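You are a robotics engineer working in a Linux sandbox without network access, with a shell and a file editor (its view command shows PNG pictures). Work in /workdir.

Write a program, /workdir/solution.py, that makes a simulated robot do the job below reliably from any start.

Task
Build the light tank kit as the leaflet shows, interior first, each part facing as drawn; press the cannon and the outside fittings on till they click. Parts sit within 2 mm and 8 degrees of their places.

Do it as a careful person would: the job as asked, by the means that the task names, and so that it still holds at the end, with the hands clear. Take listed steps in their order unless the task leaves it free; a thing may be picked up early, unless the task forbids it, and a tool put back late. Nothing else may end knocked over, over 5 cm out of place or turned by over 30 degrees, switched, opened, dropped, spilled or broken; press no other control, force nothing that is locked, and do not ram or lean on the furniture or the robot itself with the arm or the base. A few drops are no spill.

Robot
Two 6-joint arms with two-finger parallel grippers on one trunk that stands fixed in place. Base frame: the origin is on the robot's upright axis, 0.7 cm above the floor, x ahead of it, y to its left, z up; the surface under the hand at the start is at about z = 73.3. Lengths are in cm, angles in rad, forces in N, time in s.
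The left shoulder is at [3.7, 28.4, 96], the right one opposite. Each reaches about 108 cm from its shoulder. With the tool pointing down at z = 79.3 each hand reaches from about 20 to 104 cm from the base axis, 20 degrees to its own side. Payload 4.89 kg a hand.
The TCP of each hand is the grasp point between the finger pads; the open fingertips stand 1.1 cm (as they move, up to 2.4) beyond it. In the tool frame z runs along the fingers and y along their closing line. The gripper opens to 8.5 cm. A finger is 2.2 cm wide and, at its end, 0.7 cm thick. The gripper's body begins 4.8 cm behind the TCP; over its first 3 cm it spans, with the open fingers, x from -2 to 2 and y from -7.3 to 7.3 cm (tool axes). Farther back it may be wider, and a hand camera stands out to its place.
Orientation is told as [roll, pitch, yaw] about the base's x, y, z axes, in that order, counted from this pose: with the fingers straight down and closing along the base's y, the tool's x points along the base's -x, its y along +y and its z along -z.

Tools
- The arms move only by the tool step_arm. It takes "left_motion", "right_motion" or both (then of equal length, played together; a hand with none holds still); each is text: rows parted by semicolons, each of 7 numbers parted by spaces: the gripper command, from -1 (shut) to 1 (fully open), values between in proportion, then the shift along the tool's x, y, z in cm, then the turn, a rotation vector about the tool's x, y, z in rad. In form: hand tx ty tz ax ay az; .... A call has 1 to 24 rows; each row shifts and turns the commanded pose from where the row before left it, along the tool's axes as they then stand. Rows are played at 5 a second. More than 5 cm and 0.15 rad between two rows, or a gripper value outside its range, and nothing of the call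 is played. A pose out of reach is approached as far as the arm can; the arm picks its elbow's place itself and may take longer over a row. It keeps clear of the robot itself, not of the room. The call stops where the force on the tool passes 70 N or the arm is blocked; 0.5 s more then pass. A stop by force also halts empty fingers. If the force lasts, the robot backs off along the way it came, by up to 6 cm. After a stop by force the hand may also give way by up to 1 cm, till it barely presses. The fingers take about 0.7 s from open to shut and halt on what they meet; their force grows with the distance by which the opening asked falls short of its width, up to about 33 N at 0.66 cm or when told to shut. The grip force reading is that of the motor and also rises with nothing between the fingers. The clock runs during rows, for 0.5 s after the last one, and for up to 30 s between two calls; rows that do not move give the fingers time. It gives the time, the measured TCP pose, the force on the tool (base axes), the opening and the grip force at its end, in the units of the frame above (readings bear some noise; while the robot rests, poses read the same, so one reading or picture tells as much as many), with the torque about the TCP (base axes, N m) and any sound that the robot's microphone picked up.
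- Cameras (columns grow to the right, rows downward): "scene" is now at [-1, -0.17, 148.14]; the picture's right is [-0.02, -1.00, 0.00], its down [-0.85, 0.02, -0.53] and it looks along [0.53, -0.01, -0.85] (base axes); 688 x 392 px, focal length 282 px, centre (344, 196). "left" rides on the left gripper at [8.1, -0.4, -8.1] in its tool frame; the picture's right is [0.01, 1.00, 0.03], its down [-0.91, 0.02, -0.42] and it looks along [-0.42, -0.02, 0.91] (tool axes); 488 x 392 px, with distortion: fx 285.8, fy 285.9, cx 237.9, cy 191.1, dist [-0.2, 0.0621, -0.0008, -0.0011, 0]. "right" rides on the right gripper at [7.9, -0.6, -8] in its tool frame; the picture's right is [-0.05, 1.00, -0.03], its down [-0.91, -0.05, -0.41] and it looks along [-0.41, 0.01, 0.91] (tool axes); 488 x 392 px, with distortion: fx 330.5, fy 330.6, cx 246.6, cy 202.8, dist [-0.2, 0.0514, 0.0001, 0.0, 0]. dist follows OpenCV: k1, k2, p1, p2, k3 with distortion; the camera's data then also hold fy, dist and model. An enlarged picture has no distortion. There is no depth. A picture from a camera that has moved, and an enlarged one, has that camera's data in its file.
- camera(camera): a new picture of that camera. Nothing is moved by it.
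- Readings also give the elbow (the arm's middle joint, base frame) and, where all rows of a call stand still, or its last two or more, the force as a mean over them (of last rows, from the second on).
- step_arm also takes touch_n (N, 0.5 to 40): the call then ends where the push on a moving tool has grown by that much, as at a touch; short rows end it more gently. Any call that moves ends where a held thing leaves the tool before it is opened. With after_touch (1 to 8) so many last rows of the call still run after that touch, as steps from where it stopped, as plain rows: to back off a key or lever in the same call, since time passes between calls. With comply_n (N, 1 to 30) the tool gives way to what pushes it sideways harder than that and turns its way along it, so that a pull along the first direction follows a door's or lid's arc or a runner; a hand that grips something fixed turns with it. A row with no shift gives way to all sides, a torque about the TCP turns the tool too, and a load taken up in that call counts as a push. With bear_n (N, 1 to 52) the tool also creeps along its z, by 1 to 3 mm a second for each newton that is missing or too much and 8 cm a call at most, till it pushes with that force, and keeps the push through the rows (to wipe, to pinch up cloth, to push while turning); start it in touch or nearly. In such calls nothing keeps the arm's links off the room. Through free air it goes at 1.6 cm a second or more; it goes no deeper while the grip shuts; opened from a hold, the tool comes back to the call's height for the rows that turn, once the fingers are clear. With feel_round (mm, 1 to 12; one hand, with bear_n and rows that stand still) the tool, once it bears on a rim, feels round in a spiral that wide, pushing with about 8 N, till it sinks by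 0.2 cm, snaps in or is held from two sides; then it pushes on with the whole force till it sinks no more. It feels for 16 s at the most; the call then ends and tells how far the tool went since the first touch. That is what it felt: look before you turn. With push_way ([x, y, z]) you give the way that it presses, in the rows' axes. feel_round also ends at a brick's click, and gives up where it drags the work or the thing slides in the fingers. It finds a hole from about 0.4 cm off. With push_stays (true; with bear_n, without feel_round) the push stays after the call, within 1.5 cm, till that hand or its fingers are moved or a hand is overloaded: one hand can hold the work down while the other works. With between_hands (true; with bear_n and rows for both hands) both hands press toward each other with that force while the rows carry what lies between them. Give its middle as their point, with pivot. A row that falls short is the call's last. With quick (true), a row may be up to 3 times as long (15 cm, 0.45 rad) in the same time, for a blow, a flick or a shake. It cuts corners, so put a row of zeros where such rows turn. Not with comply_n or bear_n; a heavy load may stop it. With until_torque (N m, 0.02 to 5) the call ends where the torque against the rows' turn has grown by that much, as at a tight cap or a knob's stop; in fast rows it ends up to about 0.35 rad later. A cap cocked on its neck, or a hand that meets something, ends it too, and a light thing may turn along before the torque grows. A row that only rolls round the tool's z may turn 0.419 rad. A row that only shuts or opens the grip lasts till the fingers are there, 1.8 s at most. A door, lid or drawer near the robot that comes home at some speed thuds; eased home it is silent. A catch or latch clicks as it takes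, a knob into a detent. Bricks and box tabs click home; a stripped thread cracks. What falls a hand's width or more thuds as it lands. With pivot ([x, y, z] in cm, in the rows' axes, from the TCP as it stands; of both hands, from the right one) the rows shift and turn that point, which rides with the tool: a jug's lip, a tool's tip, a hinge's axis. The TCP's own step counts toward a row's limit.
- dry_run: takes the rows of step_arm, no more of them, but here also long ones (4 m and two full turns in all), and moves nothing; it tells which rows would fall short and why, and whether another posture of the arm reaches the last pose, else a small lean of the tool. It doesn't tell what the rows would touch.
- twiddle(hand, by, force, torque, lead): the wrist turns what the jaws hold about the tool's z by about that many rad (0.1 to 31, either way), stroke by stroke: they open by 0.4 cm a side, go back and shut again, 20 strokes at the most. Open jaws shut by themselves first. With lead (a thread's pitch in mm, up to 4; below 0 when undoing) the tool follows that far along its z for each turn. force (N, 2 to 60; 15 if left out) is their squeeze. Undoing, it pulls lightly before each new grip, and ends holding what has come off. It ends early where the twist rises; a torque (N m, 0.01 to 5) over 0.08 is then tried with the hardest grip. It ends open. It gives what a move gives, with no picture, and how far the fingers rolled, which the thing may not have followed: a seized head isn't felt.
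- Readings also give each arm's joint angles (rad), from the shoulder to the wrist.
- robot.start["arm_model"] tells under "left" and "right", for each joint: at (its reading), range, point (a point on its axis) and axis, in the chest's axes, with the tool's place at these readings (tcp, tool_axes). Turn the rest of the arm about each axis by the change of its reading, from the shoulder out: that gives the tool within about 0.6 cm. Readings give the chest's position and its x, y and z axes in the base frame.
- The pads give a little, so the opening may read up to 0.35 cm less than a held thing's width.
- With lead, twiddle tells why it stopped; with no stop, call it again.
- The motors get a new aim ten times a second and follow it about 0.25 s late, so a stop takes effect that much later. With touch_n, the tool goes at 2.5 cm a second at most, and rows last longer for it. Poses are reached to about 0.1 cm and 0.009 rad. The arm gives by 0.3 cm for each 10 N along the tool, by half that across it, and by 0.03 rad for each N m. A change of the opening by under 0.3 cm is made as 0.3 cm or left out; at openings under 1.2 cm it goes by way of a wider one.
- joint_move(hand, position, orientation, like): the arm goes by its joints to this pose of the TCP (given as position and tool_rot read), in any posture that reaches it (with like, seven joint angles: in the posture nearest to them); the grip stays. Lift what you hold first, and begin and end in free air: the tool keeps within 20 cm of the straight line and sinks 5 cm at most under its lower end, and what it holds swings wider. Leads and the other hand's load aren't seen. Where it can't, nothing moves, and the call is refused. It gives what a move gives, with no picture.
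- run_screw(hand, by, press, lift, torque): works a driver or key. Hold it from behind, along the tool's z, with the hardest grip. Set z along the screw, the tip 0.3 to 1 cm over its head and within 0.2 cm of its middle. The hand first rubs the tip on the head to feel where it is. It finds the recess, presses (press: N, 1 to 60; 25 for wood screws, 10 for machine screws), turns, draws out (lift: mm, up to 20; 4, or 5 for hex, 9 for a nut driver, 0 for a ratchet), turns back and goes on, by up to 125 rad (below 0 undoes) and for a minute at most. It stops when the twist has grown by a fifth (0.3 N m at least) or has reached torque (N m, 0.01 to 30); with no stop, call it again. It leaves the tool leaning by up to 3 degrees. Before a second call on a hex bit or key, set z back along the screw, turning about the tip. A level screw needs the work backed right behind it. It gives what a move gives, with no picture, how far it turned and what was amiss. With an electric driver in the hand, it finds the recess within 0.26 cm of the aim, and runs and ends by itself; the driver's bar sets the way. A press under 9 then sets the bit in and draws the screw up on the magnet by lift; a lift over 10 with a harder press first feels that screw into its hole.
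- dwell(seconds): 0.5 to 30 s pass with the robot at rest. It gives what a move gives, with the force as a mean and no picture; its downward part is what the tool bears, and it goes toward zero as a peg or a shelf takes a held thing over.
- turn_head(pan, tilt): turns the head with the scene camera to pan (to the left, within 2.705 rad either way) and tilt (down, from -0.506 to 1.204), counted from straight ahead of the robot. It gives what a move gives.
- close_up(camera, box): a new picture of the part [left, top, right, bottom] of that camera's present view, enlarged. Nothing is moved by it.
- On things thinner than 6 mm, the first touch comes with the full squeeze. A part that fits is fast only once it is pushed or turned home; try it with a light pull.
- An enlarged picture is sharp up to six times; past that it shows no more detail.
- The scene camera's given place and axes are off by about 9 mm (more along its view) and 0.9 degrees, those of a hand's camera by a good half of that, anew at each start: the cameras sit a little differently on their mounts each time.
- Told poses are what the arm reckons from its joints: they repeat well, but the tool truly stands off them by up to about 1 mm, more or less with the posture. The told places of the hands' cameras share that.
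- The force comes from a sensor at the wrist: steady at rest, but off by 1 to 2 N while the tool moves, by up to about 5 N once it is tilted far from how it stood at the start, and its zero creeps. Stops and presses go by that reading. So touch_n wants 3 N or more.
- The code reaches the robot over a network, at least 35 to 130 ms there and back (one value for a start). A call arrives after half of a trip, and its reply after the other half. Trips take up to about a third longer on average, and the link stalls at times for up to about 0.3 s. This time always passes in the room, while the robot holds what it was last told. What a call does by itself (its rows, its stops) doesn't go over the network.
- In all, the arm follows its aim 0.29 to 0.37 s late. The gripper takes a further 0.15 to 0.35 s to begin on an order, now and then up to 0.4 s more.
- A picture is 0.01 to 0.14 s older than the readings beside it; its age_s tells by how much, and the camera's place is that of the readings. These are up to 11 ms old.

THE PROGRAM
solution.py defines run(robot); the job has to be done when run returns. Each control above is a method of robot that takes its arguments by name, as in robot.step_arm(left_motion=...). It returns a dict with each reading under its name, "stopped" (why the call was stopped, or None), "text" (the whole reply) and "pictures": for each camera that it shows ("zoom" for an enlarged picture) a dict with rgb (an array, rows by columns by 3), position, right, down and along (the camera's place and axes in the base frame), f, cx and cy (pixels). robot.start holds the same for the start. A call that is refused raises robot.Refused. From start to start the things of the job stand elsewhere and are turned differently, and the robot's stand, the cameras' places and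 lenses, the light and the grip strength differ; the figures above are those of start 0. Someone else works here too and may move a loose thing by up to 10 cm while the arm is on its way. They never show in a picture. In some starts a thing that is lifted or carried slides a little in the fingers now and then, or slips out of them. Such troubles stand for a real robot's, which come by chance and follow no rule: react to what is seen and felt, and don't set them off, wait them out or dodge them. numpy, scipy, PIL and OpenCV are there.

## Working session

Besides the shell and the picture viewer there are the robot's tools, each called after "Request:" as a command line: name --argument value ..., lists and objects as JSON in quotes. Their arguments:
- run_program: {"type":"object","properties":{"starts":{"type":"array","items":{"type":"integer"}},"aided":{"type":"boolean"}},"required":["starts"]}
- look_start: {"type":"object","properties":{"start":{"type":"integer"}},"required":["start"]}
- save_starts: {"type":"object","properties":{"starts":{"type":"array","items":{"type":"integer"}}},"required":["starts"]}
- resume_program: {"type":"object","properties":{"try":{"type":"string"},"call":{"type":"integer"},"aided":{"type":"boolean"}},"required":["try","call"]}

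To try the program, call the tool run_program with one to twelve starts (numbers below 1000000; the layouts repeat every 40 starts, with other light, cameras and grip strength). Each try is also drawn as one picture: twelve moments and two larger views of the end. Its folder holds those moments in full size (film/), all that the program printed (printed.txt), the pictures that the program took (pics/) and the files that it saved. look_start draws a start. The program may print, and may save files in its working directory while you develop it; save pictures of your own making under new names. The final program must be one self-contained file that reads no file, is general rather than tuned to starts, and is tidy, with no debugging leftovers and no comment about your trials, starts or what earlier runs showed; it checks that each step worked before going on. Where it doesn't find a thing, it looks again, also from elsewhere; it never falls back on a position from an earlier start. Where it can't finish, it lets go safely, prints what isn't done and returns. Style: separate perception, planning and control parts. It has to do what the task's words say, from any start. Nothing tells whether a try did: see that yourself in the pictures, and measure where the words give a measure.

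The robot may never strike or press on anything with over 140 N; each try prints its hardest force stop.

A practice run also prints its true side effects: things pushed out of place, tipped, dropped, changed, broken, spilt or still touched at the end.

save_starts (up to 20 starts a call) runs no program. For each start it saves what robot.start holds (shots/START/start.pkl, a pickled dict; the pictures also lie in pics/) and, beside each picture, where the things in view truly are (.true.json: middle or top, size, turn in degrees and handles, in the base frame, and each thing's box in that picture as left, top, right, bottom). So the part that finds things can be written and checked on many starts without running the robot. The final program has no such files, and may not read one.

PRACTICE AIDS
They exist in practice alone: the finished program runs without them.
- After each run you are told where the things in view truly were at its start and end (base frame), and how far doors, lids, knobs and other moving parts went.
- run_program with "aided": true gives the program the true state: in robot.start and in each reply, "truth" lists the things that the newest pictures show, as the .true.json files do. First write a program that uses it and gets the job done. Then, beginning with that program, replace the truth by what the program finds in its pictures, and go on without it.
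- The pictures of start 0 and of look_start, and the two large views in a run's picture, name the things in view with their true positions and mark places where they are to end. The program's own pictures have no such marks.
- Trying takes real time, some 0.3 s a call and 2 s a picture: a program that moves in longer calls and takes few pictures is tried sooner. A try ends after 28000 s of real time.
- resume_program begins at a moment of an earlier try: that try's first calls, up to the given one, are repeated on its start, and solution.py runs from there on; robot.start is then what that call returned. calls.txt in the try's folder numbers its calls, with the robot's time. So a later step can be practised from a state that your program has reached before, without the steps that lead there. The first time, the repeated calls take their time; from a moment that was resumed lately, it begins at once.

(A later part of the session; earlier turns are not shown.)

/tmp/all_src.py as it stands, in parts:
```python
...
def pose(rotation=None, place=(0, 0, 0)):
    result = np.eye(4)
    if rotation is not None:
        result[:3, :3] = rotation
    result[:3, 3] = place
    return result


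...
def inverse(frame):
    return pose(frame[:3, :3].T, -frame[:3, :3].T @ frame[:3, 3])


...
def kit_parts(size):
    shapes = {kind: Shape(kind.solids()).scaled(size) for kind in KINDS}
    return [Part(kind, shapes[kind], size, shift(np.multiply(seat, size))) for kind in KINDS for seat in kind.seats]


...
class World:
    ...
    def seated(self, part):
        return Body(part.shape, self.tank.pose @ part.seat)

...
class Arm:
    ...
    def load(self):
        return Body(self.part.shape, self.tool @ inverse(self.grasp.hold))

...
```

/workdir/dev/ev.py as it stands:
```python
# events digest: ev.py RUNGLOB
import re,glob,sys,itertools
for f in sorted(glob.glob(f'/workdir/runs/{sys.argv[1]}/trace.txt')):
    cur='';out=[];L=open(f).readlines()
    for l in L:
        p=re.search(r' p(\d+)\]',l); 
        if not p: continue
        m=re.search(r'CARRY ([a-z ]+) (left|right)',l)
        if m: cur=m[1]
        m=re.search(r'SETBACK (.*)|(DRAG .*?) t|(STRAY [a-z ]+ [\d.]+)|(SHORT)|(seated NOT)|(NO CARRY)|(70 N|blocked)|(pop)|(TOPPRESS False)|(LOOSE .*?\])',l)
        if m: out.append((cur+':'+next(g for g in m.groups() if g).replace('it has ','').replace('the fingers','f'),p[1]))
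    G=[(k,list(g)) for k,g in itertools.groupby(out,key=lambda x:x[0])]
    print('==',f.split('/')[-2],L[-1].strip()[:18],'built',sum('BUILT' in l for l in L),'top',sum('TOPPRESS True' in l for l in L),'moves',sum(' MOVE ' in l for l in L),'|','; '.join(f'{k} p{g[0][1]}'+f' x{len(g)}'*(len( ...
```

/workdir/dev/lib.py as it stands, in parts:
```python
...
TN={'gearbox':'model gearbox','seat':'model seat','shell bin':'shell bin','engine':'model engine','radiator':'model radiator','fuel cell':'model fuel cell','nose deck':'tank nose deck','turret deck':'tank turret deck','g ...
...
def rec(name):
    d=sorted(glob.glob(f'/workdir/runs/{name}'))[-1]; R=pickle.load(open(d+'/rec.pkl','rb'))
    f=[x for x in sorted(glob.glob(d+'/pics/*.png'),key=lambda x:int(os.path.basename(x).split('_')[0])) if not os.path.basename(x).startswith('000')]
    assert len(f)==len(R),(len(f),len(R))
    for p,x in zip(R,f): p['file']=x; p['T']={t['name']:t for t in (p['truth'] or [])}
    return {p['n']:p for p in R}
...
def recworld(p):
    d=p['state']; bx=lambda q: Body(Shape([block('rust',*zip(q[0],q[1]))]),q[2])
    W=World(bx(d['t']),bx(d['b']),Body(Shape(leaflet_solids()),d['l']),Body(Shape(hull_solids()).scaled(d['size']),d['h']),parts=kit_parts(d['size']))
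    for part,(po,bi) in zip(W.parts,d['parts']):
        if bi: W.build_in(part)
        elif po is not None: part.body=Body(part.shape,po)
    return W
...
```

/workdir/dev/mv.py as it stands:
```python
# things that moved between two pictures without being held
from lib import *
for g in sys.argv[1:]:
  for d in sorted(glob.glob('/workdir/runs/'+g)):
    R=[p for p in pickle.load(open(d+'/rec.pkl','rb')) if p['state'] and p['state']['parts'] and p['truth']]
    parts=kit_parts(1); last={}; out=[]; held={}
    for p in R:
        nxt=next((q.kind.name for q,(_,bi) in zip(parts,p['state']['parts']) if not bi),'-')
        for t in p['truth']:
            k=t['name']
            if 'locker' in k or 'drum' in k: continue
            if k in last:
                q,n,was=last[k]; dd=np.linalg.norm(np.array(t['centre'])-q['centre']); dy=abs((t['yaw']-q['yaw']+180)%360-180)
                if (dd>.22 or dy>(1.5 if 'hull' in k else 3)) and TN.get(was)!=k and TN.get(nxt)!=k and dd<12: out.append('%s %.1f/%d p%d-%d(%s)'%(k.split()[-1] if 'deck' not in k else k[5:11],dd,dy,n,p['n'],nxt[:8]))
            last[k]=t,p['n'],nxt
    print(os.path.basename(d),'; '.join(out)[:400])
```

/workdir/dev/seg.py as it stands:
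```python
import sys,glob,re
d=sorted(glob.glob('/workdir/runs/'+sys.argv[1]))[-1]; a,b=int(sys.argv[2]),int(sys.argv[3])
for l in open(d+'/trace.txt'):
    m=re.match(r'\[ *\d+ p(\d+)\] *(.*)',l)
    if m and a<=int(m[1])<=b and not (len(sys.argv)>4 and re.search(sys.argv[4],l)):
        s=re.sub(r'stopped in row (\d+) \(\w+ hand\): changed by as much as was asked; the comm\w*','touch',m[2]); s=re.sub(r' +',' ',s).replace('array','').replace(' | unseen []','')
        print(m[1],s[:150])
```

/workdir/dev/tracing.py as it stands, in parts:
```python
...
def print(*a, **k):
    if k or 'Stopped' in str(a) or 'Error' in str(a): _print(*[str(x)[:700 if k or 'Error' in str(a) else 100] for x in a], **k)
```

Request:
run_program --starts '[104,105,106,110,85,86,87]' --aided true

```text
start 104: the program ran to its end; ended at 1104 s after 525 calls; force stops 0; side effects: none; picture: runs/040_start104/film.png
truly, at the start (base frame, cm): tank lower hull middle [52.2, 5.0, 77.5], turned -75.0 degrees; model gearbox middle [55.5, 35.3, 76.6], turned -87.0 degrees; model seat middle [63.6, 37.1, 75.2], turned 35.0 degrees; shell bin middle [63.0, -22.5, 76.7], turned 63.0 degrees; model engine middle [65.8, -29.4, 76.7], turned -138.0 degrees; model radiator middle [53.8, 42.7, 76.7], turned -75.0 degrees; model fuel cell middle [39.0, -29.0, 76.6], turned -10.0 degrees; tank nose deck middle [44.0, 39.3, 76.1], turned 65.0 degrees; tank turret deck middle [55.9, -14.8, 76.1], turned -59.0 degrees; tank grille deck middle [47.5, 28.4, 75.8], turned 100.0 degrees; tank exhaust deck middle [52.7, -28.4, 76.2], turned 68.0 degrees; tank turret middle [36.2, -17.0, 76.6], turned -102.0 degrees; model cannon middle [36.8, 26.1, 75.8], turned 123.0 degrees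; tank cupola middle [31.5, 24.3, 75.7], turned 67.0 degrees; model searchlight middle [58.5, -39.5, 75.1], turned 132.0 degrees; round tank hatch middle [59.8, 39.1, 75.5], turned 57.0 degrees
truly, at the end (base frame, cm): tank lower hull middle [52.3, 5.1, 77.5], turned -76.0 degrees; model gearbox middle [54.5, -3.4, 78.3], turned 105.0 degrees; model seat middle [53.6, -0.2, 78.5], turned -76.0 degrees; model radiator middle [50.2, 12.8, 78.4], turned 104.0 degrees; tank nose deck middle [54.3, -3.0, 80.7], turned -76.0 degrees; tank turret deck middle [52.8, 2.9, 80.7], turned -75.0 degrees; tank grille deck middle [51.3, 8.6, 80.4], turned -76.0 degrees; tank exhaust deck middle [49.9, 14.0, 80.8], turned -76.0 degrees; tank turret middle [53.1, 1.9, 83.1], turned -75.0 degrees; model cannon middle [54.9, -5.0, 82.9], turned -75.0 degrees; tank cupola middle [53.4, 4.3, 85.0], turned 105.0 degrees; model searchlight middle [51.5, 1.2, 85.4], turned -74.0 degrees; round tank hatch middle [57.4, -2.8, 82.0], turned 41.0 degrees; model locker middle [58.7, 4.4, 80.3], turned -76.0 degrees; model fuel drum middle [44.2, 12.0, 80.8], turned 104.0 degrees; model locker middle [46.9, 1.4, 80.3], turned -75.0 degrees

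start 105: the program ran to its end; ended at 1718 s after 773 calls; force stops 0; side effects: none; picture: runs/040_start105/film.png
truly, at the start (base frame, cm): tank lower hull middle [72.8, 4.4, 77.5], turned -88.0 degrees; model gearbox middle [78.6, 30.5, 76.7], turned -150.0 degrees; model seat middle [55.0, 5.7, 76.9], turned 81.0 degrees; shell bin middle [84.3, -19.7, 76.8], turned 37.0 degrees; model engine middle [87.4, -40.5, 75.9], turned -131.0 degrees; model radiator middle [78.1, 39.1, 76.8], turned -54.0 degrees; model fuel cell middle [56.2, -16.7, 76.7], turned 52.0 degrees; tank nose deck middle [63.5, -21.4, 76.2], turned -5.0 degrees; tank turret deck middle [72.0, -43.6, 75.4], turned -88.0 degrees; tank grille deck middle [70.2, 24.4, 75.9], turned 71.0 degrees; tank exhaust deck middle [69.8, 33.8, 76.3], turned 99.0 degrees; tank turret middle [72.3, -25.2, 76.7], turned -40.0 degrees; model cannon middle [61.1, 21.1, 75.9], turned -77.0 degrees; tank cupola middle [54.5, 27.2, 75.8], turned -110.0 degrees; model searchlight middle [61.6, -37.6, 74.8], turned 33.0 degrees; round tank hatch middle [79.0, 19.5, 75.7], turned -175.0 degrees
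truly, at the end (base frame, cm): tank lower hull middle [72.8, 4.4, 77.5], turned -89.0 degrees; model gearbox middle [73.1, -4.1, 78.3], turned 91.0 degrees; model seat middle [73.0, -0.9, 78.5], turned -89.0 degrees; shell bin middle [72.9, 3.1, 78.4], turned 92.0 degrees; model engine middle [72.7, 8.4, 78.4], turned 91.0 degrees; model radiator middle [72.7, 12.1, 78.4], turned -89.0 degrees; model fuel cell middle [72.6, 14.1, 78.3], turned 91.0 degrees; tank nose deck middle [73.0, -3.7, 80.7], turned -89.0 degrees; tank turret deck middle [72.9, 2.3, 80.7], turned -89.0 degrees; tank grille deck middle [72.8, 7.9, 80.4], turned -89.0 degrees; tank exhaust deck middle [72.6, 13.3, 80.8], turned -89.0 degrees; tank turret middle [73.0, 1.2, 83.0], turned -89.0 degrees; model cannon middle [73.1, -5.6, 82.8], turned -89.0 degrees; tank cupola middle [73.8, 3.4, 84.8], turned -87.0 degrees; model searchlight middle [71.2, 1.0, 85.1], turned -88.0 degrees; round tank hatch middle [76.0, -4.2, 82.0], turned -109.0 degrees

start 106: the program ran to its end; ended at 1312 s after 584 calls; force stops 0; side effects: none; picture: runs/040_start106/film.png
truly, at the start (base frame, cm): tank lower hull middle [41.2, -4.5, 77.9], turned -88.0 degrees; model gearbox middle [50.0, 25.0, 77.0], turned 114.0 degrees; model seat middle [51.1, 10.7, 77.2], turned 100.0 degrees; shell bin middle [48.6, -48.6, 76.3], turned -5.0 degrees; model engine middle [36.5, -32.9, 77.1], turned -7.0 degrees; model radiator middle [47.8, 29.5, 77.1], turned -68.0 degrees; model fuel cell middle [40.4, -22.1, 77.0], turned -149.0 degrees; tank nose deck middle [33.7, -50.5, 75.6], turned -50.0 degrees; tank turret deck middle [53.1, -37.3, 76.1], turned -96.0 degrees; tank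 grille deck middle [40.3, 18.9, 76.2], turned -89.0 degrees; tank exhaust deck middle [38.4, 27.7, 76.6], turned 85.0 degrees; tank turret middle [29.1, -27.2, 77.0], turned 90.0 degrees; model cannon middle [29.8, 14.4, 76.2], turned 99.0 degrees; tank cupola middle [24.3, 12.8, 76.1], turned -179.0 degrees; model searchlight middle [44.1, -43.8, 75.1], turned -101.0 degrees; round tank hatch middle [42.6, 13.4, 75.9], turned -137.0 degrees
truly, at the end (base frame, cm): tank lower hull middle [41.3, -4.4, 77.9], turned -88.0 degrees; model gearbox middle [41.6, -13.5, 78.8], turned 92.0 degrees; model seat middle [41.4, -10.1, 78.9], turned -88.0 degrees; model radiator middle [41.1, 3.7, 78.8], turned -88.0 degrees; tank nose deck middle [41.6, -13.1, 81.3], turned -88.0 degrees; tank turret deck middle [41.4, -6.7, 81.3], turned -88.0 degrees; tank grille deck middle [41.2, -0.6, 80.9], turned -88.0 degrees; tank exhaust deck middle [41.0, 5.2, 81.3], turned -88.0 degrees; tank turret middle [41.4, -7.8, 83.7], turned -88.0 degrees; model cannon middle [41.6, -15.1, 83.5], turned -89.0 degrees; tank cupola middle [42.3, -5.4, 85.7], turned -178.0 degrees; model searchlight middle [39.6, -8.1, 86.0], turned -87.0 degrees; round tank hatch middle [44.7, -13.5, 82.6], turned -138.0 degrees; model locker middle [35.1, -6.9, 80.8], turned 92.0 degrees; model fuel drum middle [47.3, 4.7, 81.3], turned -88.0 degrees; model locker middle [47.6, -6.5, 80.8], turned -88.0 degrees

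start 110: the program ran to its end; ended at 1301 s after 647 calls; force stops 0; side effects: none; picture: runs/040_start110/film.png
truly, at the start (base frame, cm): tank lower hull middle [56.3, 0.9, 76.7], turned -85.0 degrees; model gearbox middle [60.3, 32.0, 76.0], turned 154.0 degrees; model seat middle [43.9, 28.4, 76.1], turned -130.0 degrees; shell bin middle [58.2, -43.2, 75.2], turned 110.0 degrees; model engine middle [68.9, -36.4, 76.0], turned -1.0 degrees; model radiator middle [61.6, 38.4, 76.0], turned 108.0 degrees; model fuel cell middle [44.1, 9.3, 76.0], turned -46.0 degrees; tank nose deck middle [49.4, -41.1, 75.1], turned -171.0 degrees; tank turret deck middle [57.5, -23.0, 75.5], turned 109.0 degrees; tank grille deck middle [53.9, 22.0, 75.2], turned 100.0 degrees; tank exhaust deck middle [50.2, 33.5, 75.6], turned 79.0 degrees; tank turret middle [43.5, -26.3, 75.9], turned 43.0 degrees; model cannon middle [45.0, 20.6, 75.2], turned 109.0 degrees; tank cupola middle [40.7, 41.5, 74.2], turned 60.0 degrees; model searchlight middle [62.7, -39.7, 74.5], turned 104.0 degrees; round tank hatch middle [36.9, 28.1, 75.0], turned -1.0 degrees
truly, at the end (base frame, cm): tank lower hull middle [56.2, 0.9, 76.7], turned -85.0 degrees; model gearbox middle [56.9, -6.9, 77.5], turned 96.0 degrees; model radiator middle [55.5, 8.0, 77.5], turned -85.0 degrees; tank nose deck middle [56.9, -6.6, 79.6], turned -85.0 degrees; tank turret deck middle [56.4, -1.0, 79.6], turned -85.0 degrees; tank grille deck middle [55.9, 4.2, 79.3], turned -85.0 degrees; tank exhaust deck middle [55.4, 9.2, 79.7], turned -85.0 degrees; tank turret middle [56.5, -2.0, 81.7], turned -85.0 degrees; model cannon middle [57.0, -8.3, 81.6], turned -85.0 degrees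; tank cupola middle [57.2, 0.1, 83.5], turned 4.0 degrees; model searchlight middle [54.9, -2.3, 83.7], turned -85.0 degrees; round tank hatch middle [59.7, -6.8, 80.8], turned -26.0 degrees; model locker middle [50.9, -1.5, 79.3], turned 95.0 degrees; model fuel drum middle [60.9, 9.2, 79.7], turned 96.0 degrees; model locker middle [61.8, -0.5, 79.3], turned 95.0 degrees; model fuel drum middle [50.0, 8.2, 79.7], turned 95.0 degrees

start 85: the program ran to its end; ended at 1264 s after 592 calls; force stops 0; side effects: none; picture: runs/040_start85/film.png
truly, at the start (base frame, cm): tank lower hull middle [46.9, -10.9, 77.5], turned -100.0 degrees; model gearbox middle [56.5, 15.6, 76.6], turned 169.0 degrees; model seat middle [31.4, 3.0, 76.8], turned -79.0 degrees; shell bin middle [52.4, -49.4, 76.7], turned 136.0 degrees; model engine middle [41.8, -46.5, 76.7], turned -107.0 degrees; model radiator middle [56.1, 21.2, 76.7], turned 19.0 degrees; model fuel cell middle [35.5, -16.6, 76.6], turned 133.0 degrees; tank nose deck middle [37.1, -59.1, 75.3], turned 108.0 degrees; tank turret deck middle [43.5, -36.8, 76.1], turned 101.0 degrees; tank grille deck middle [44.8, 18.7, 75.8], turned -113.0 degrees; tank exhaust deck middle [46.3, 10.4, 76.2], turned 75.0 degrees; tank turret middle [30.0, -33.9, 76.6], turned 82.0 degrees; model cannon middle [37.3, 8.0, 75.8], turned 70.0 degrees; tank cupola middle [34.8, 20.7, 75.7], turned -157.0 degrees; model searchlight middle [48.7, -57.4, 75.1], turned -112.0 degrees; round tank hatch middle [48.1, 5.2, 75.6], turned 78.0 degrees
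truly, at the end (base frame, cm): tank lower hull middle [46.8, -10.8, 77.5], turned -100.0 degrees; model gearbox middle [45.3, -19.2, 78.3], turned -100.0 degrees; model radiator middle [48.2, -3.2, 78.3], turned -100.0 degrees; tank nose deck middle [45.4, -18.8, 80.6], turned -100.0 degrees; tank turret deck middle [46.5, -12.9, 80.6], turned -100.0 degrees; tank grille deck middle [47.4, -7.3, 80.3], turned -100.0 degrees; tank exhaust deck middle [48.4, -2.0, 80.7], turned -100.0 degrees; tank turret middle [46.3, -13.9, 82.9], turned -100.0 degrees; model cannon middle [45.1, -20.6, 82.7], turned -100.0 degrees; tank cupola middle [47.6, -11.9, 84.8], turned -147.0 degrees; model searchlight middle [44.6, -13.8, 85.0], turned -100.0 degrees; round tank hatch middle [48.2, -19.8, 81.9], turned 21.0 degrees; model locker middle [40.6, -11.9, 80.2], turned -100.0 degrees; model fuel drum middle [54.1, -3.6, 80.7], turned -100.0 degrees; model locker middle [52.2, -13.9, 80.2], turned 80.0 degrees; model fuel drum middle [42.5, -1.5, 80.7], turned -100.0 degrees

start 86: the program ran to its end; ended at 1298 s after 624 calls; force stops 0; side effects: none; picture: runs/040_start86/film.png
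truly, at the start (base frame, cm): tank lower hull middle [43.9, -2.2, 77.9], turned -86.0 degrees; model gearbox middle [52.2, 29.4, 77.1], turned -111.0 degrees; model seat middle [31.2, -10.5, 77.2], turned -60.0 degrees; shell bin middle [39.9, -28.3, 77.2], turned 47.0 degrees; model engine middle [49.4, -27.3, 77.1], turned -78.0 degrees; model radiator middle [33.2, -30.6, 77.1], turned 58.0 degrees; model fuel cell middle [52.1, 34.1, 77.1], turned -113.0 degrees; tank nose deck middle [48.6, -49.0, 75.7], turned 7.0 degrees; tank turret deck middle [60.3, -47.0, 75.7], turned -107.0 degrees; tank grille deck middle [40.0, 31.2, 76.3], turned 95.0 degrees; tank exhaust deck middle [41.6, 20.9, 76.7], turned -67.0 degrees; tank turret middle [39.4, -50.0, 76.1], turned -177.0 degrees; model cannon middle [31.2, 17.1, 76.3], turned 117.0 degrees; tank cupola middle [26.8, 31.4, 76.2], turned 38.0 degrees; model searchlight middle [42.4, 36.3, 76.1], turned -69.0 degrees; round tank hatch middle [33.2, -21.3, 76.1], turned -3.0 degrees
truly, at the end (base frame, cm): tank lower hull middle [43.8, -2.2, 77.9], turned -86.0 degrees; model gearbox middle [44.4, -10.4, 78.6], turned 94.0 degrees; model engine middle [43.5, 1.6, 78.7], turned 94.0 degrees; model fuel cell middle [43.2, 7.1, 78.6], turned 94.0 degrees; tank nose deck middle [44.4, -10.0, 80.9], turned -86.0 degrees; tank turret deck middle [44.0, -4.3, 80.9], turned -86.0 degrees; tank grille deck middle [43.6, 1.2, 80.6], turned -86.0 degrees; tank exhaust deck middle [43.2, 6.4, 81.0], turned -86.0 degrees; tank turret middle [44.0, -5.3, 83.1], turned -86.0 degrees; model cannon middle [44.4, -11.9, 82.9], turned -87.0 degrees; tank cupola middle [44.8, -3.2, 84.9], turned 94.0 degrees; model searchlight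 middle [42.4, -5.6, 85.1], turned -86.0 degrees; round tank hatch middle [47.2, -10.3, 82.1], turned 22.0 degrees; model locker middle [38.4, -4.7, 80.5], turned 94.0 degrees; model fuel drum middle [37.6, 5.4, 80.9], turned -86.0 degrees; model locker middle [49.6, -3.9, 80.5], turned 94.0 degrees

start 87: the program ran to its end; ended at 1158 s after 524 calls; force stops 0; side effects: none; picture: runs/040_start87/film.png
truly, at the start (base frame, cm): tank lower hull middle [50.4, 0.2, 77.5], turned -91.0 degrees; model gearbox middle [55.1, 27.3, 76.7], turned -19.0 degrees; model seat middle [31.6, 3.7, 76.9], turned 137.0 degrees; shell bin middle [47.7, -35.0, 76.8], turned 118.0 degrees; model engine middle [59.1, -25.0, 76.8], turned -67.0 degrees; model radiator middle [55.4, 31.2, 76.8], turned -104.0 degrees; model fuel cell middle [64.5, -44.0, 75.9], turned 94.0 degrees; tank nose deck middle [43.7, -49.5, 75.4], turned 6.0 degrees; tank turret deck middle [46.1, 27.6, 76.3], turned -89.0 degrees; tank grille deck middle [47.5, 20.7, 76.0], turned -88.0 degrees; tank exhaust deck middle [50.0, -25.0, 76.4], turned 100.0 degrees; tank turret middle [34.4, -27.2, 76.7], turned 11.0 degrees; model cannon middle [40.2, 17.7, 76.0], turned -94.0 degrees; tank cupola middle [32.7, 19.9, 75.9], turned 110.0 degrees; model searchlight middle [34.5, 25.7, 75.8], turned -148.0 degrees; round tank hatch middle [36.1, -37.7, 75.8], turned -167.0 degrees
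truly, at the end (base frame, cm): tank lower hull middle [50.2, 0.2, 77.5], turned -91.0 degrees; model gearbox middle [50.2, -7.6, 78.2], turned -91.0 degrees; model radiator middle [50.3, 7.2, 78.3], turned 89.0 degrees; tank nose deck middle [50.1, -7.2, 80.4], turned -91.0 degrees; tank turret deck middle [50.2, -1.8, 80.4], turned -91.0 degrees; tank grille deck middle [50.3, 3.4, 80.1], turned -91.0 degrees; tank exhaust deck middle [50.4, 8.4, 80.4], turned -91.0 degrees; tank turret middle [50.2, -2.8, 82.4], turned -90.0 degrees; model cannon middle [50.1, -9.0, 82.3], turned -91.0 degrees; tank cupola middle [51.0, -0.8, 84.2], turned 135.0 degrees; model searchlight middle [48.6, -3.0, 84.4], turned -91.0 degrees; round tank hatch middle [52.8, -7.7, 81.5], turned -61.0 degrees; model locker middle [44.9, -1.7, 80.0], turned -91.0 degrees; model fuel drum middle [45.0, 7.9, 80.4], turned 89.0 degrees; model locker middle [55.6, -1.8, 80.0], turned -91.0 degrees; model fuel drum middle [55.7, 7.8, 80.4], turned 89.0 degrees
```

```bash
cd /workdir/dev; python ev.py '040*' | cut -c1-520; python chk.py '040*' | awk 'NF>2'; python mv.py '040*' | awk 'NF>1' | cut -c1-250
```

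```text
== 040_start104 [1365 p165] END built 19 top 0 moves 3 | 
== 040_start105 [1939 p242] END built 19 top 1 moves 10 | gearbox:STRAY seat 0.41 p37; nose deck:DRAG turret deck right p73; exhaust deck:slipped from f p86 x3; searchlight:STRAY searchlight 0.39 p182
== 040_start106 [1469 p185] END built 19 top 0 moves 8 | 
== 040_start110 [1473 p239] END built 19 top 0 moves 2 | gearbox:slipped from f p36; radiator:slipped from f p80; exhaust deck:slipped from f p124; turret:f did not get hold of it p156; hatch:seated NOT p203
== 040_start85 [1569 p185] END built 19 top 4 moves 4 | shell bin:moved p48
== 040_start86 [1556 p191] END built 19 top 0 moves 8 | hatch:TOPPRESS False p142
== 040_start87 [1312 p169] END built 19 top 0 moves 4 | 
040_start104 15 searchlight [0.06 0.03 0.1 ] yaw2 tilt5
040_start104 turret 0.6/1 p115-116(searchli); cannon 0.7/0 p115-116(searchli); turret 0.6/1 p116-117(searchli); cannon 0.7/0 p116-117(searchli)
```

```bash
cd /workdir/dev && python seg.py 040_start104 112 117 ' tank '; python seg.py 040_start86 138 150 ' tank | load |seen1' | awk '/push/{n++; if(n%4) next} {print}'; python seg.py 040_start110 154 157 | head; python - <<'E'
import pickle
for r,ns in (('040_start104',(114,115,116,117)),):
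    R=pickle.load(open(f'/workdir/runs/{r}/rec.pkl','rb'))
    for n in ns: print(n,R[n-1]['where'][-4],[(t['name'][-6:],t['centre'],t['yaw'],t['tilt']) for t in R[n-1]['truth'] if t['name'] in('tank turret','model searchlight','tank turret deck')])
E
```

```text
112 seen2 searchlight 0.67 [ 58.6 -39.5 75. ] t0
112 CARRY searchlight right c3.1 t15/15 Y z0.84 w1.47 f0.00 o1.1 SEAT
113 pre 0.84 [ 0.05 -0. 0. ] [-0. -0.3 -0.1]deg
113 held 1.44 [-0.03 -0. -0.05] [0. 0. 0.]deg
114 load 0.66 [-0.02 0.02 0. ] [-0. -0. 0.4]deg*
115 load 0.55 [-0.03 -0. 0. ] [-0. -0. 0.1]deg*
115 right touch [51.62 0.6 88.03] [0.6, -0.3, -0.8] 1.44
115 right push [51.65 0.58 88.02] [-1.2, 1.2, 5.4] 1.44
115 right push [51.66 0.58 88.01] [-2.4, -1.4, 10.3] 1.44
115 right push [51.65 0.57 87.93] [-0.8, -0.7, 15.6] 1.44
115 right push [51.66 0.57 87.93] [-2.5, -2.1, 23.6] 1.44
115 right push [51.67 0.56 87.92] [-3.0, 0.2, 27.4] 1.44
115 right push [51.67 0.56 87.91] [-1.1, -1.4, 27.6] 1.44
115 right push [51.66 0.55 87.91] [-1.4, 1.0, 29.4] 1.44
115 right push [51.67 0.57 87.9 ] [-1.3, -1.8, 31.8] 1.44
115 right push [51.7 0.58 87.9 ] [-1.2, -0.8, 17.0] 1.44
115 right bear3 [51.72 0.57 87.9 ] [0.0, -0.4, 3.8] 1.44
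116 load 0.56 [ 0.01 -0.03 0. ] [-0. -0. 0.2]deg*
116 right touch [51.62 0.49 87.89] [0.1, 0.0, 0.5] 1.44
116 right push [51.63 0.5 87.88] [-1.2, -0.8, 6.8] 1.44
116 right push [51.61 0.5 87.88] [-0.3, -1.2, 13.6] 1.44
116 right push [51.62 0.5 87.87] [-1.5, -1.9, 20.3] 1.44
116 right push [51.64 0.5 87.86] [-2.1, -2.3, 26.4] 1.44
116 right push [51.63 0.49 87.85] [-1.6, -0.4, 33.0] 1.44
116 right push [51.67 0.48 87.85] [-1.9, -0.2, 37.2] 1.44
116 right push snap [51.66 0.52 87.44] [-2.3, 1.0, 35.9] 1.44
116 right push [51.67 0.55 87.44] [-1.6, -2.0, 19.4] 1.44
116 right bear3 [51.65 0.57 87.45] [1.2, -0.3, 3.4] 1.44
116 right push [51.65 0.57 87.45] [0.2, -0.2, 2.5] 1.44
116 right bear3 [51.65 0.57 87.45] [0.1, -0.3, 2.7] 1.44
116 let go at [0.02 0.08 0.01] [0.1 0.2 0.1]deg 1.44 [3.04]
117 seated 0.60 [-0.03 0.07 0. ] [-0. 0.1 -0.7]deg* | 0.70 [ 0. -0.04 0.14] [-4.1 3.1 1. ]deg
117 BUILT searchlight rss275/300
138 seen2 hatch 0.84 [ 33.2 -21.3 76. ] t0; drum 0.72 [ 30.2 -17.6 76.2] t85
138 CARRY hatch right c2.3 t0/0 X z0.36 w2.05 f0.00 o1.1 SEAT
139 pre 0.91 [-0.03 -0.02 0. ] [ 0. 0. -0.5]deg
139 held 2.04 [-0. -0. -0.03] [0. 0. 0.]deg
141 right touch [ 47.05 -10.39 84.77] [-0.8, 0.6, 1.5] 2.04
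141 right push [ 47.05 -10.38 84.76] [-4.8, -3.2, 27.8] 2.04
141 right bear3 [ 46.9 -10.41 84.47] [-0.7, 0.1, 1.3] 2.04
141 right push [ 46.91 -10.41 84.47] [-5.2, -0.7, 9.4] 2.04
141 right push [ 46.93 -10.4 84.44] [-6.6, -1.3, 37.6] 2.04
141 right bear3 [ 46.99 -10.34 84.11] [-0.9, 0.6, 1.1] 2.0
141 let go at [-0.04 -0.11 -0.25] [ 0.5 -0. 179.7]deg 2.0 [2.4]
142 seated 0.50 [-0.09 -0.11 -0. ] [ 0. 0. -0.1]deg* | 0.57 [-0.04 -0.12 0.05] [ 5.4 -2.2 1. ]deg
142 TOUCH hatch ('right', ([ 47.31, -10.34, 85.16]), np.float64(0.0))
142 right touch [ 47.34 -10.34 85.67] [-1.9, 0.3, 2.1] 0.0
142 TOPPRESS False
144 seen2 hatch 0.78 [ 47.4 -10.3 82.1] t8
146 REVIEW [] nose dec 0.48; exhaust 0.57; grille d 0.58; turret 0.53;
146 CARRY hatch right c2.6 t8/0 X z0.36 w2.05 f0.00 o1.1 SEAT
147 pre 0.72 [-0.01 0.04 0.01] [-0.1 0.5 -2.8]deg
147 held 2.04 [-0.02 -0. 0.07] [0. 0. 0.]deg
149 right touch [ 47.32 -10.37 84.34] [0.4, 1.5, 2.1] 2.04
149 right push [ 47.36 -10.34 84.25] [-2.3, -0.8, 15.7] 2.04
149 right bear3 [ 47.38 -10.3 84.16] [1.6, 1.1, 3.8] 2.04
149 let go at [-0.02 0.06 -0.08] [-0.2 -0.2 -0.3]deg 2.04 [3.64]
150 seated 0.69 [-0.01 0.03 -0. ] [ 0. -0. -0.]deg* | 0.79 [-0.03 0.14 -0.17] [3.5 0.8 5.1]deg
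150 BUILT hatch rss297/325
155 seen2 turret 0.75 [ 43.5 -26.2 75.8] t0
155 CARRY turret right c0.8 t0/0 X z0.49 w5.67 f0.00 o1.1 SEAT
156 pre 0.71 [-0.05 0.14 -0. ] [-0.2 -0. -0.3]deg
156 right touch [ 42.59 -27. 77.14] [0.1, -0.9, 2.2] 6.8
156 SETBACK the fingers did not get hold of it
114 sight_load_and_tank [('t deck', [52.7, 3.0, 80.7], -75.0, 0), ('turret', [53.0, 1.9, 83.1], -75.0, 0), ('hlight', [51.3, 1.2, 87.5], -76.0, 4)]
115 sight_load_and_tank [('t deck', [52.7, 3.0, 80.7], -75.0, 0), ('turret', [53.0, 1.9, 83.1], -75.0, 0), ('hlight', [51.3, 1.2, 86.4], -75.0, 4)]
116 sight_load_and_tank [('t deck', [52.7, 3.0, 80.7], -75.0, 0), ('turret', [53.0, 1.9, 83.7], -76.0, 1), ('hlight', [51.4, 1.2, 86.4], -75.0, 4)]
117 seat [('t deck', [52.7, 2.9, 80.7], -75.0, 0), ('turret', [53.0, 1.9, 83.1], -75.0, 0), ('hlight', [51.4, 1.2, 85.4], -74.0, 5)]
```

```bash
cd /workdir/dev && python seg.py 040_start86 140 149 'push|seen|bear|REVIEW|TOUCH|pre |held'| grep -v "^14[2-7]"; sed -n '/^def sight_load/,/^def sight_seated/p' src/g_finding.py | grep -v '^\s*$'; python - <<'E'
from lib import *
R=rec('040_start86')
for n in (140,141,142,148,149,150):
    a=R[n]['state']['arms']['right']; W=recworld(R[n]); p=[q for q in W.parts if q.kind.name=='hatch'][0]
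    print(n,a[0][:3,3],a[0][:3,0].round(1),'load',a[3] and (a[0]@inverse(a[3][0]))[:3,3],'seat',W.seated(p).pose[:3,3],[(t['centre'],t['tilt']) for k,t in R[n]['T'].items() if 'hatch' in k or 'nose' in k])
E
```

```text
140 load 0.84 [-0.13 -0.03 -0. ] [-0. -0. 0.]deg*
140 tank 0.59 [0.06 0.03 0.04] [ 0.1 0.1 -0.2]deg
141 load 0.82 [-0.01 0. -0. ] [-0. -0. 0.]deg*
141 tank 0.54 [-0.01 0.02 -0. ] [-0. 0. -0.1]deg
141 right touch [ 47.05 -10.39 84.77] [-0.8, 0.6, 1.5] 2.04
141 let go at [-0.04 -0.11 -0.25] [ 0.5 -0. 179.7]deg 2.0 [2.4]
148 load 0.76 [-0.02 0.04 0. ] [ 0. -0. -0.1]deg*
148 tank 0.58 [-0.02 -0.02 0.05] [ 0. 0.1 -0.1]deg
149 load 0.77 [ 0.02 -0.07 0. ] [-0. -0. -0.]deg*
149 tank 0.54 [ 0.02 0.02 -0.01] [-0. 0. -0.2]deg
149 right touch [ 47.32 -10.37 84.34] [0.4, 1.5, 2.1] 2.04
149 let go at [-0.02 0.06 -0.08] [-0.2 -0.2 -0.3]deg 2.04 [3.64]
def sight_load(view, load, tool, tank):
    """A held part as the hand's camera shows it: as it was taken, or slid in the fingers."""
    expected = EdgeMatch(load, view, 0.06, [tank], 4).plain.sum()
    def fitted(motion, reaches, slack):
        body = fit(load.moved(motion), [view], [tank], reaches, slack, 4, tool[:3, :3])
        match = EdgeMatch(body, view, 0.06, [tank], 4)
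        return Sighting(match.found() @ match.plain / (max(match.plain.sum(), expected) + 3), body)
    likeness, body = fitted(np.eye(4), (0.15, 0.08, 0.05), HELD)
    firm = Sighting(likeness * np.exp(-4 * np.square((body.middle - load.middle) @ tool[:3, 0])), body)
    slides = [fitted(shift(-Z * drop), (0.3, 0.15, 0.08, 0.05), SLIDING) for drop in (-0.35, 0.3, 0.7, 1.1, 1.5)]
    slid = best(seen for seen in slides if not -0.17 < (seen.body.middle - load.middle)[2] < 0.25)
    sight_load.seen = [firm] + [slid] * (preferring(firm, slid) is slid)  # DEV
    return preferring(firm, slid).body
def sight_seated(view, part, world):
140 [ 47.17  -10.2    90.556] [-1.  -0.1  0. ] load [ 47.169 -10.2    87.738] seat [ 47.231 -10.291  81.46 ] [([44.5, -10.1, 80.9], 0), ([47.2, -10.2, 88.5], 0)]
141 [ 47.18  -10.38   85.396] [-1.  -0.1  0. ] load [ 47.307 -10.403  82.578] seat [ 47.231 -10.379  81.484] [([44.5, -10.1, 80.9], 0), ([47.2, -10.4, 83.4], 0)]
142 [ 46.95  -10.359  90.026] [-1.  -0.1  0. ] load None seat [ 47.242 -10.375  81.475] [([44.5, -10.0, 80.9], 0), ([46.9, -10.3, 82.5], 29)]
148 [ 47.36  -10.33   90.416] [-1.  -0.1  0. ] load [ 47.349 -10.32   87.697] seat [ 47.337 -10.318  81.428] [([44.5, -10.0, 80.9], 0), ([47.3, -10.3, 88.4], 8)]
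149 [ 47.31  -10.38   85.266] [-1.  -0.1  0. ] load [ 47.317 -10.328  82.548] seat [ 47.295 -10.317  81.465] [([44.5, -10.0, 80.9], 0), ([47.2, -10.4, 83.2], 8)]
150 [ 47.34  -10.32   90.056] [-1.  -0.1  0. ] load None seat [ 47.299 -10.349  81.453] [([44.4, -10.1, 80.9], 0), ([47.3, -10.3, 82.1], 0)]
```

```bash
cd /workdir/dev && cat > tilts.py <<'E'
from lib import *
import collections
D=collections.defaultdict(list); parts=kit_parts(1)
for g in sys.argv[1:]:
  for d in sorted(glob.glob('/workdir/runs/'+g)):
    try: R=pickle.load(open(d+'/rec.pkl','rb'))
    except Exception: continue
    for p,q in zip(R,R[1:]):
        if q['where'][-4:-3]==['seat'] and p['truth']:
            a=p['state']['arms'][p['cam']]; k=parts[a[2]].kind.name
            f=lambda T:min((t for t in T if t['name']==TN[k] and np.linalg.norm((t['centre']-a[0][:3,3])[:2])<5),key=lambda t:np.linalg.norm(t['centre']-a[0][:3,3]),default=None)
            u,v=f(p['truth']),f(q['truth'])
            if u and v: D[k].append((u['tilt'],v['tilt']))
for k,v in D.items(): print(k,len(v),dict(sorted(collections.Counter(v).items(),key=lambda x:-max(x[0]))[:9 if k=='searchlight' else 3]))
E
python tilts.py '02[0-8]*' '03*' '04*' | tr -d ' ' ; grep -n "^HELD\|^SLIDING\|^STANDING\|^FREE\|^LEVEL\|^FLAT" -B1 src/f_fitting.py | cut -c1-150
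```

```text
gearbox71{(1,0):29,(0,0):42}
seat74{(2,0):1,(1,0):19,(0,0):54}
shellbin74{(1,0):27,(0,0):47}
engine74{(2,0):1,(1,0):31,(0,0):42}
radiator73{(1,0):23,(0,0):50}
fuelcell71{(1,0):28,(0,0):43}
nosedeck72{(3,0):2,(2,0):3,(1,0):28}
turretdeck71{(1,0):31,(0,0):40}
exhaustdeck70{(4,0):1,(3,0):1,(1,0):28}
grilledeck66{(1,0):25,(0,0):41}
turret67{(2,0):2,(1,0):26,(0,0):39}
cannon66{(2,0):2,(1,0):26,(0,0):38}
searchlight73{(0,14):1,(12,0):1,(4,5):1,(0,3):1,(3,0):1,(2,0):1,(0,2):1,(1,0):36,(1,1):5}
cupola64{(1,11):1,(9,0):1,(1,0):31}
hatch64{(0,29):1,(8,0):1,(2,0):1}
crate18{(2,0):1,(1,0):12,(0,0):5}
drum9{(2,0):1,(1,0):6,(0,0):2}
136-
137:FREE = np.array([0.2, 0.2, 0.3, 1.0, 1.0, 0.5])
138:LEVEL = np.array([0.001, 0.001, 0.3, 1.0, 1.0, 0.5])
--
140-LEANING = np.array([0.2, 0.2, 0.3, 1.0, 1.0, 0.01])
141:STANDING = np.array([0.002, 0.002, 0.03, 0.1, 0.1, 0.002])
142-LOOSE = np.array([0.01, 0.01, 0.3, 5.0, 5.0, 5.0])
143:HELD = np.array([0.002, 0.002, 0.01, 0.1, 0.1, 0.002])
144:SLIDING = np.array([0.002, 0.002, 0.01, 0.01, 0.1, 0.5])
145:FLAT = np.array([0.001, 0.001, 0.3, 3.0, 3.0, 0.01])
```

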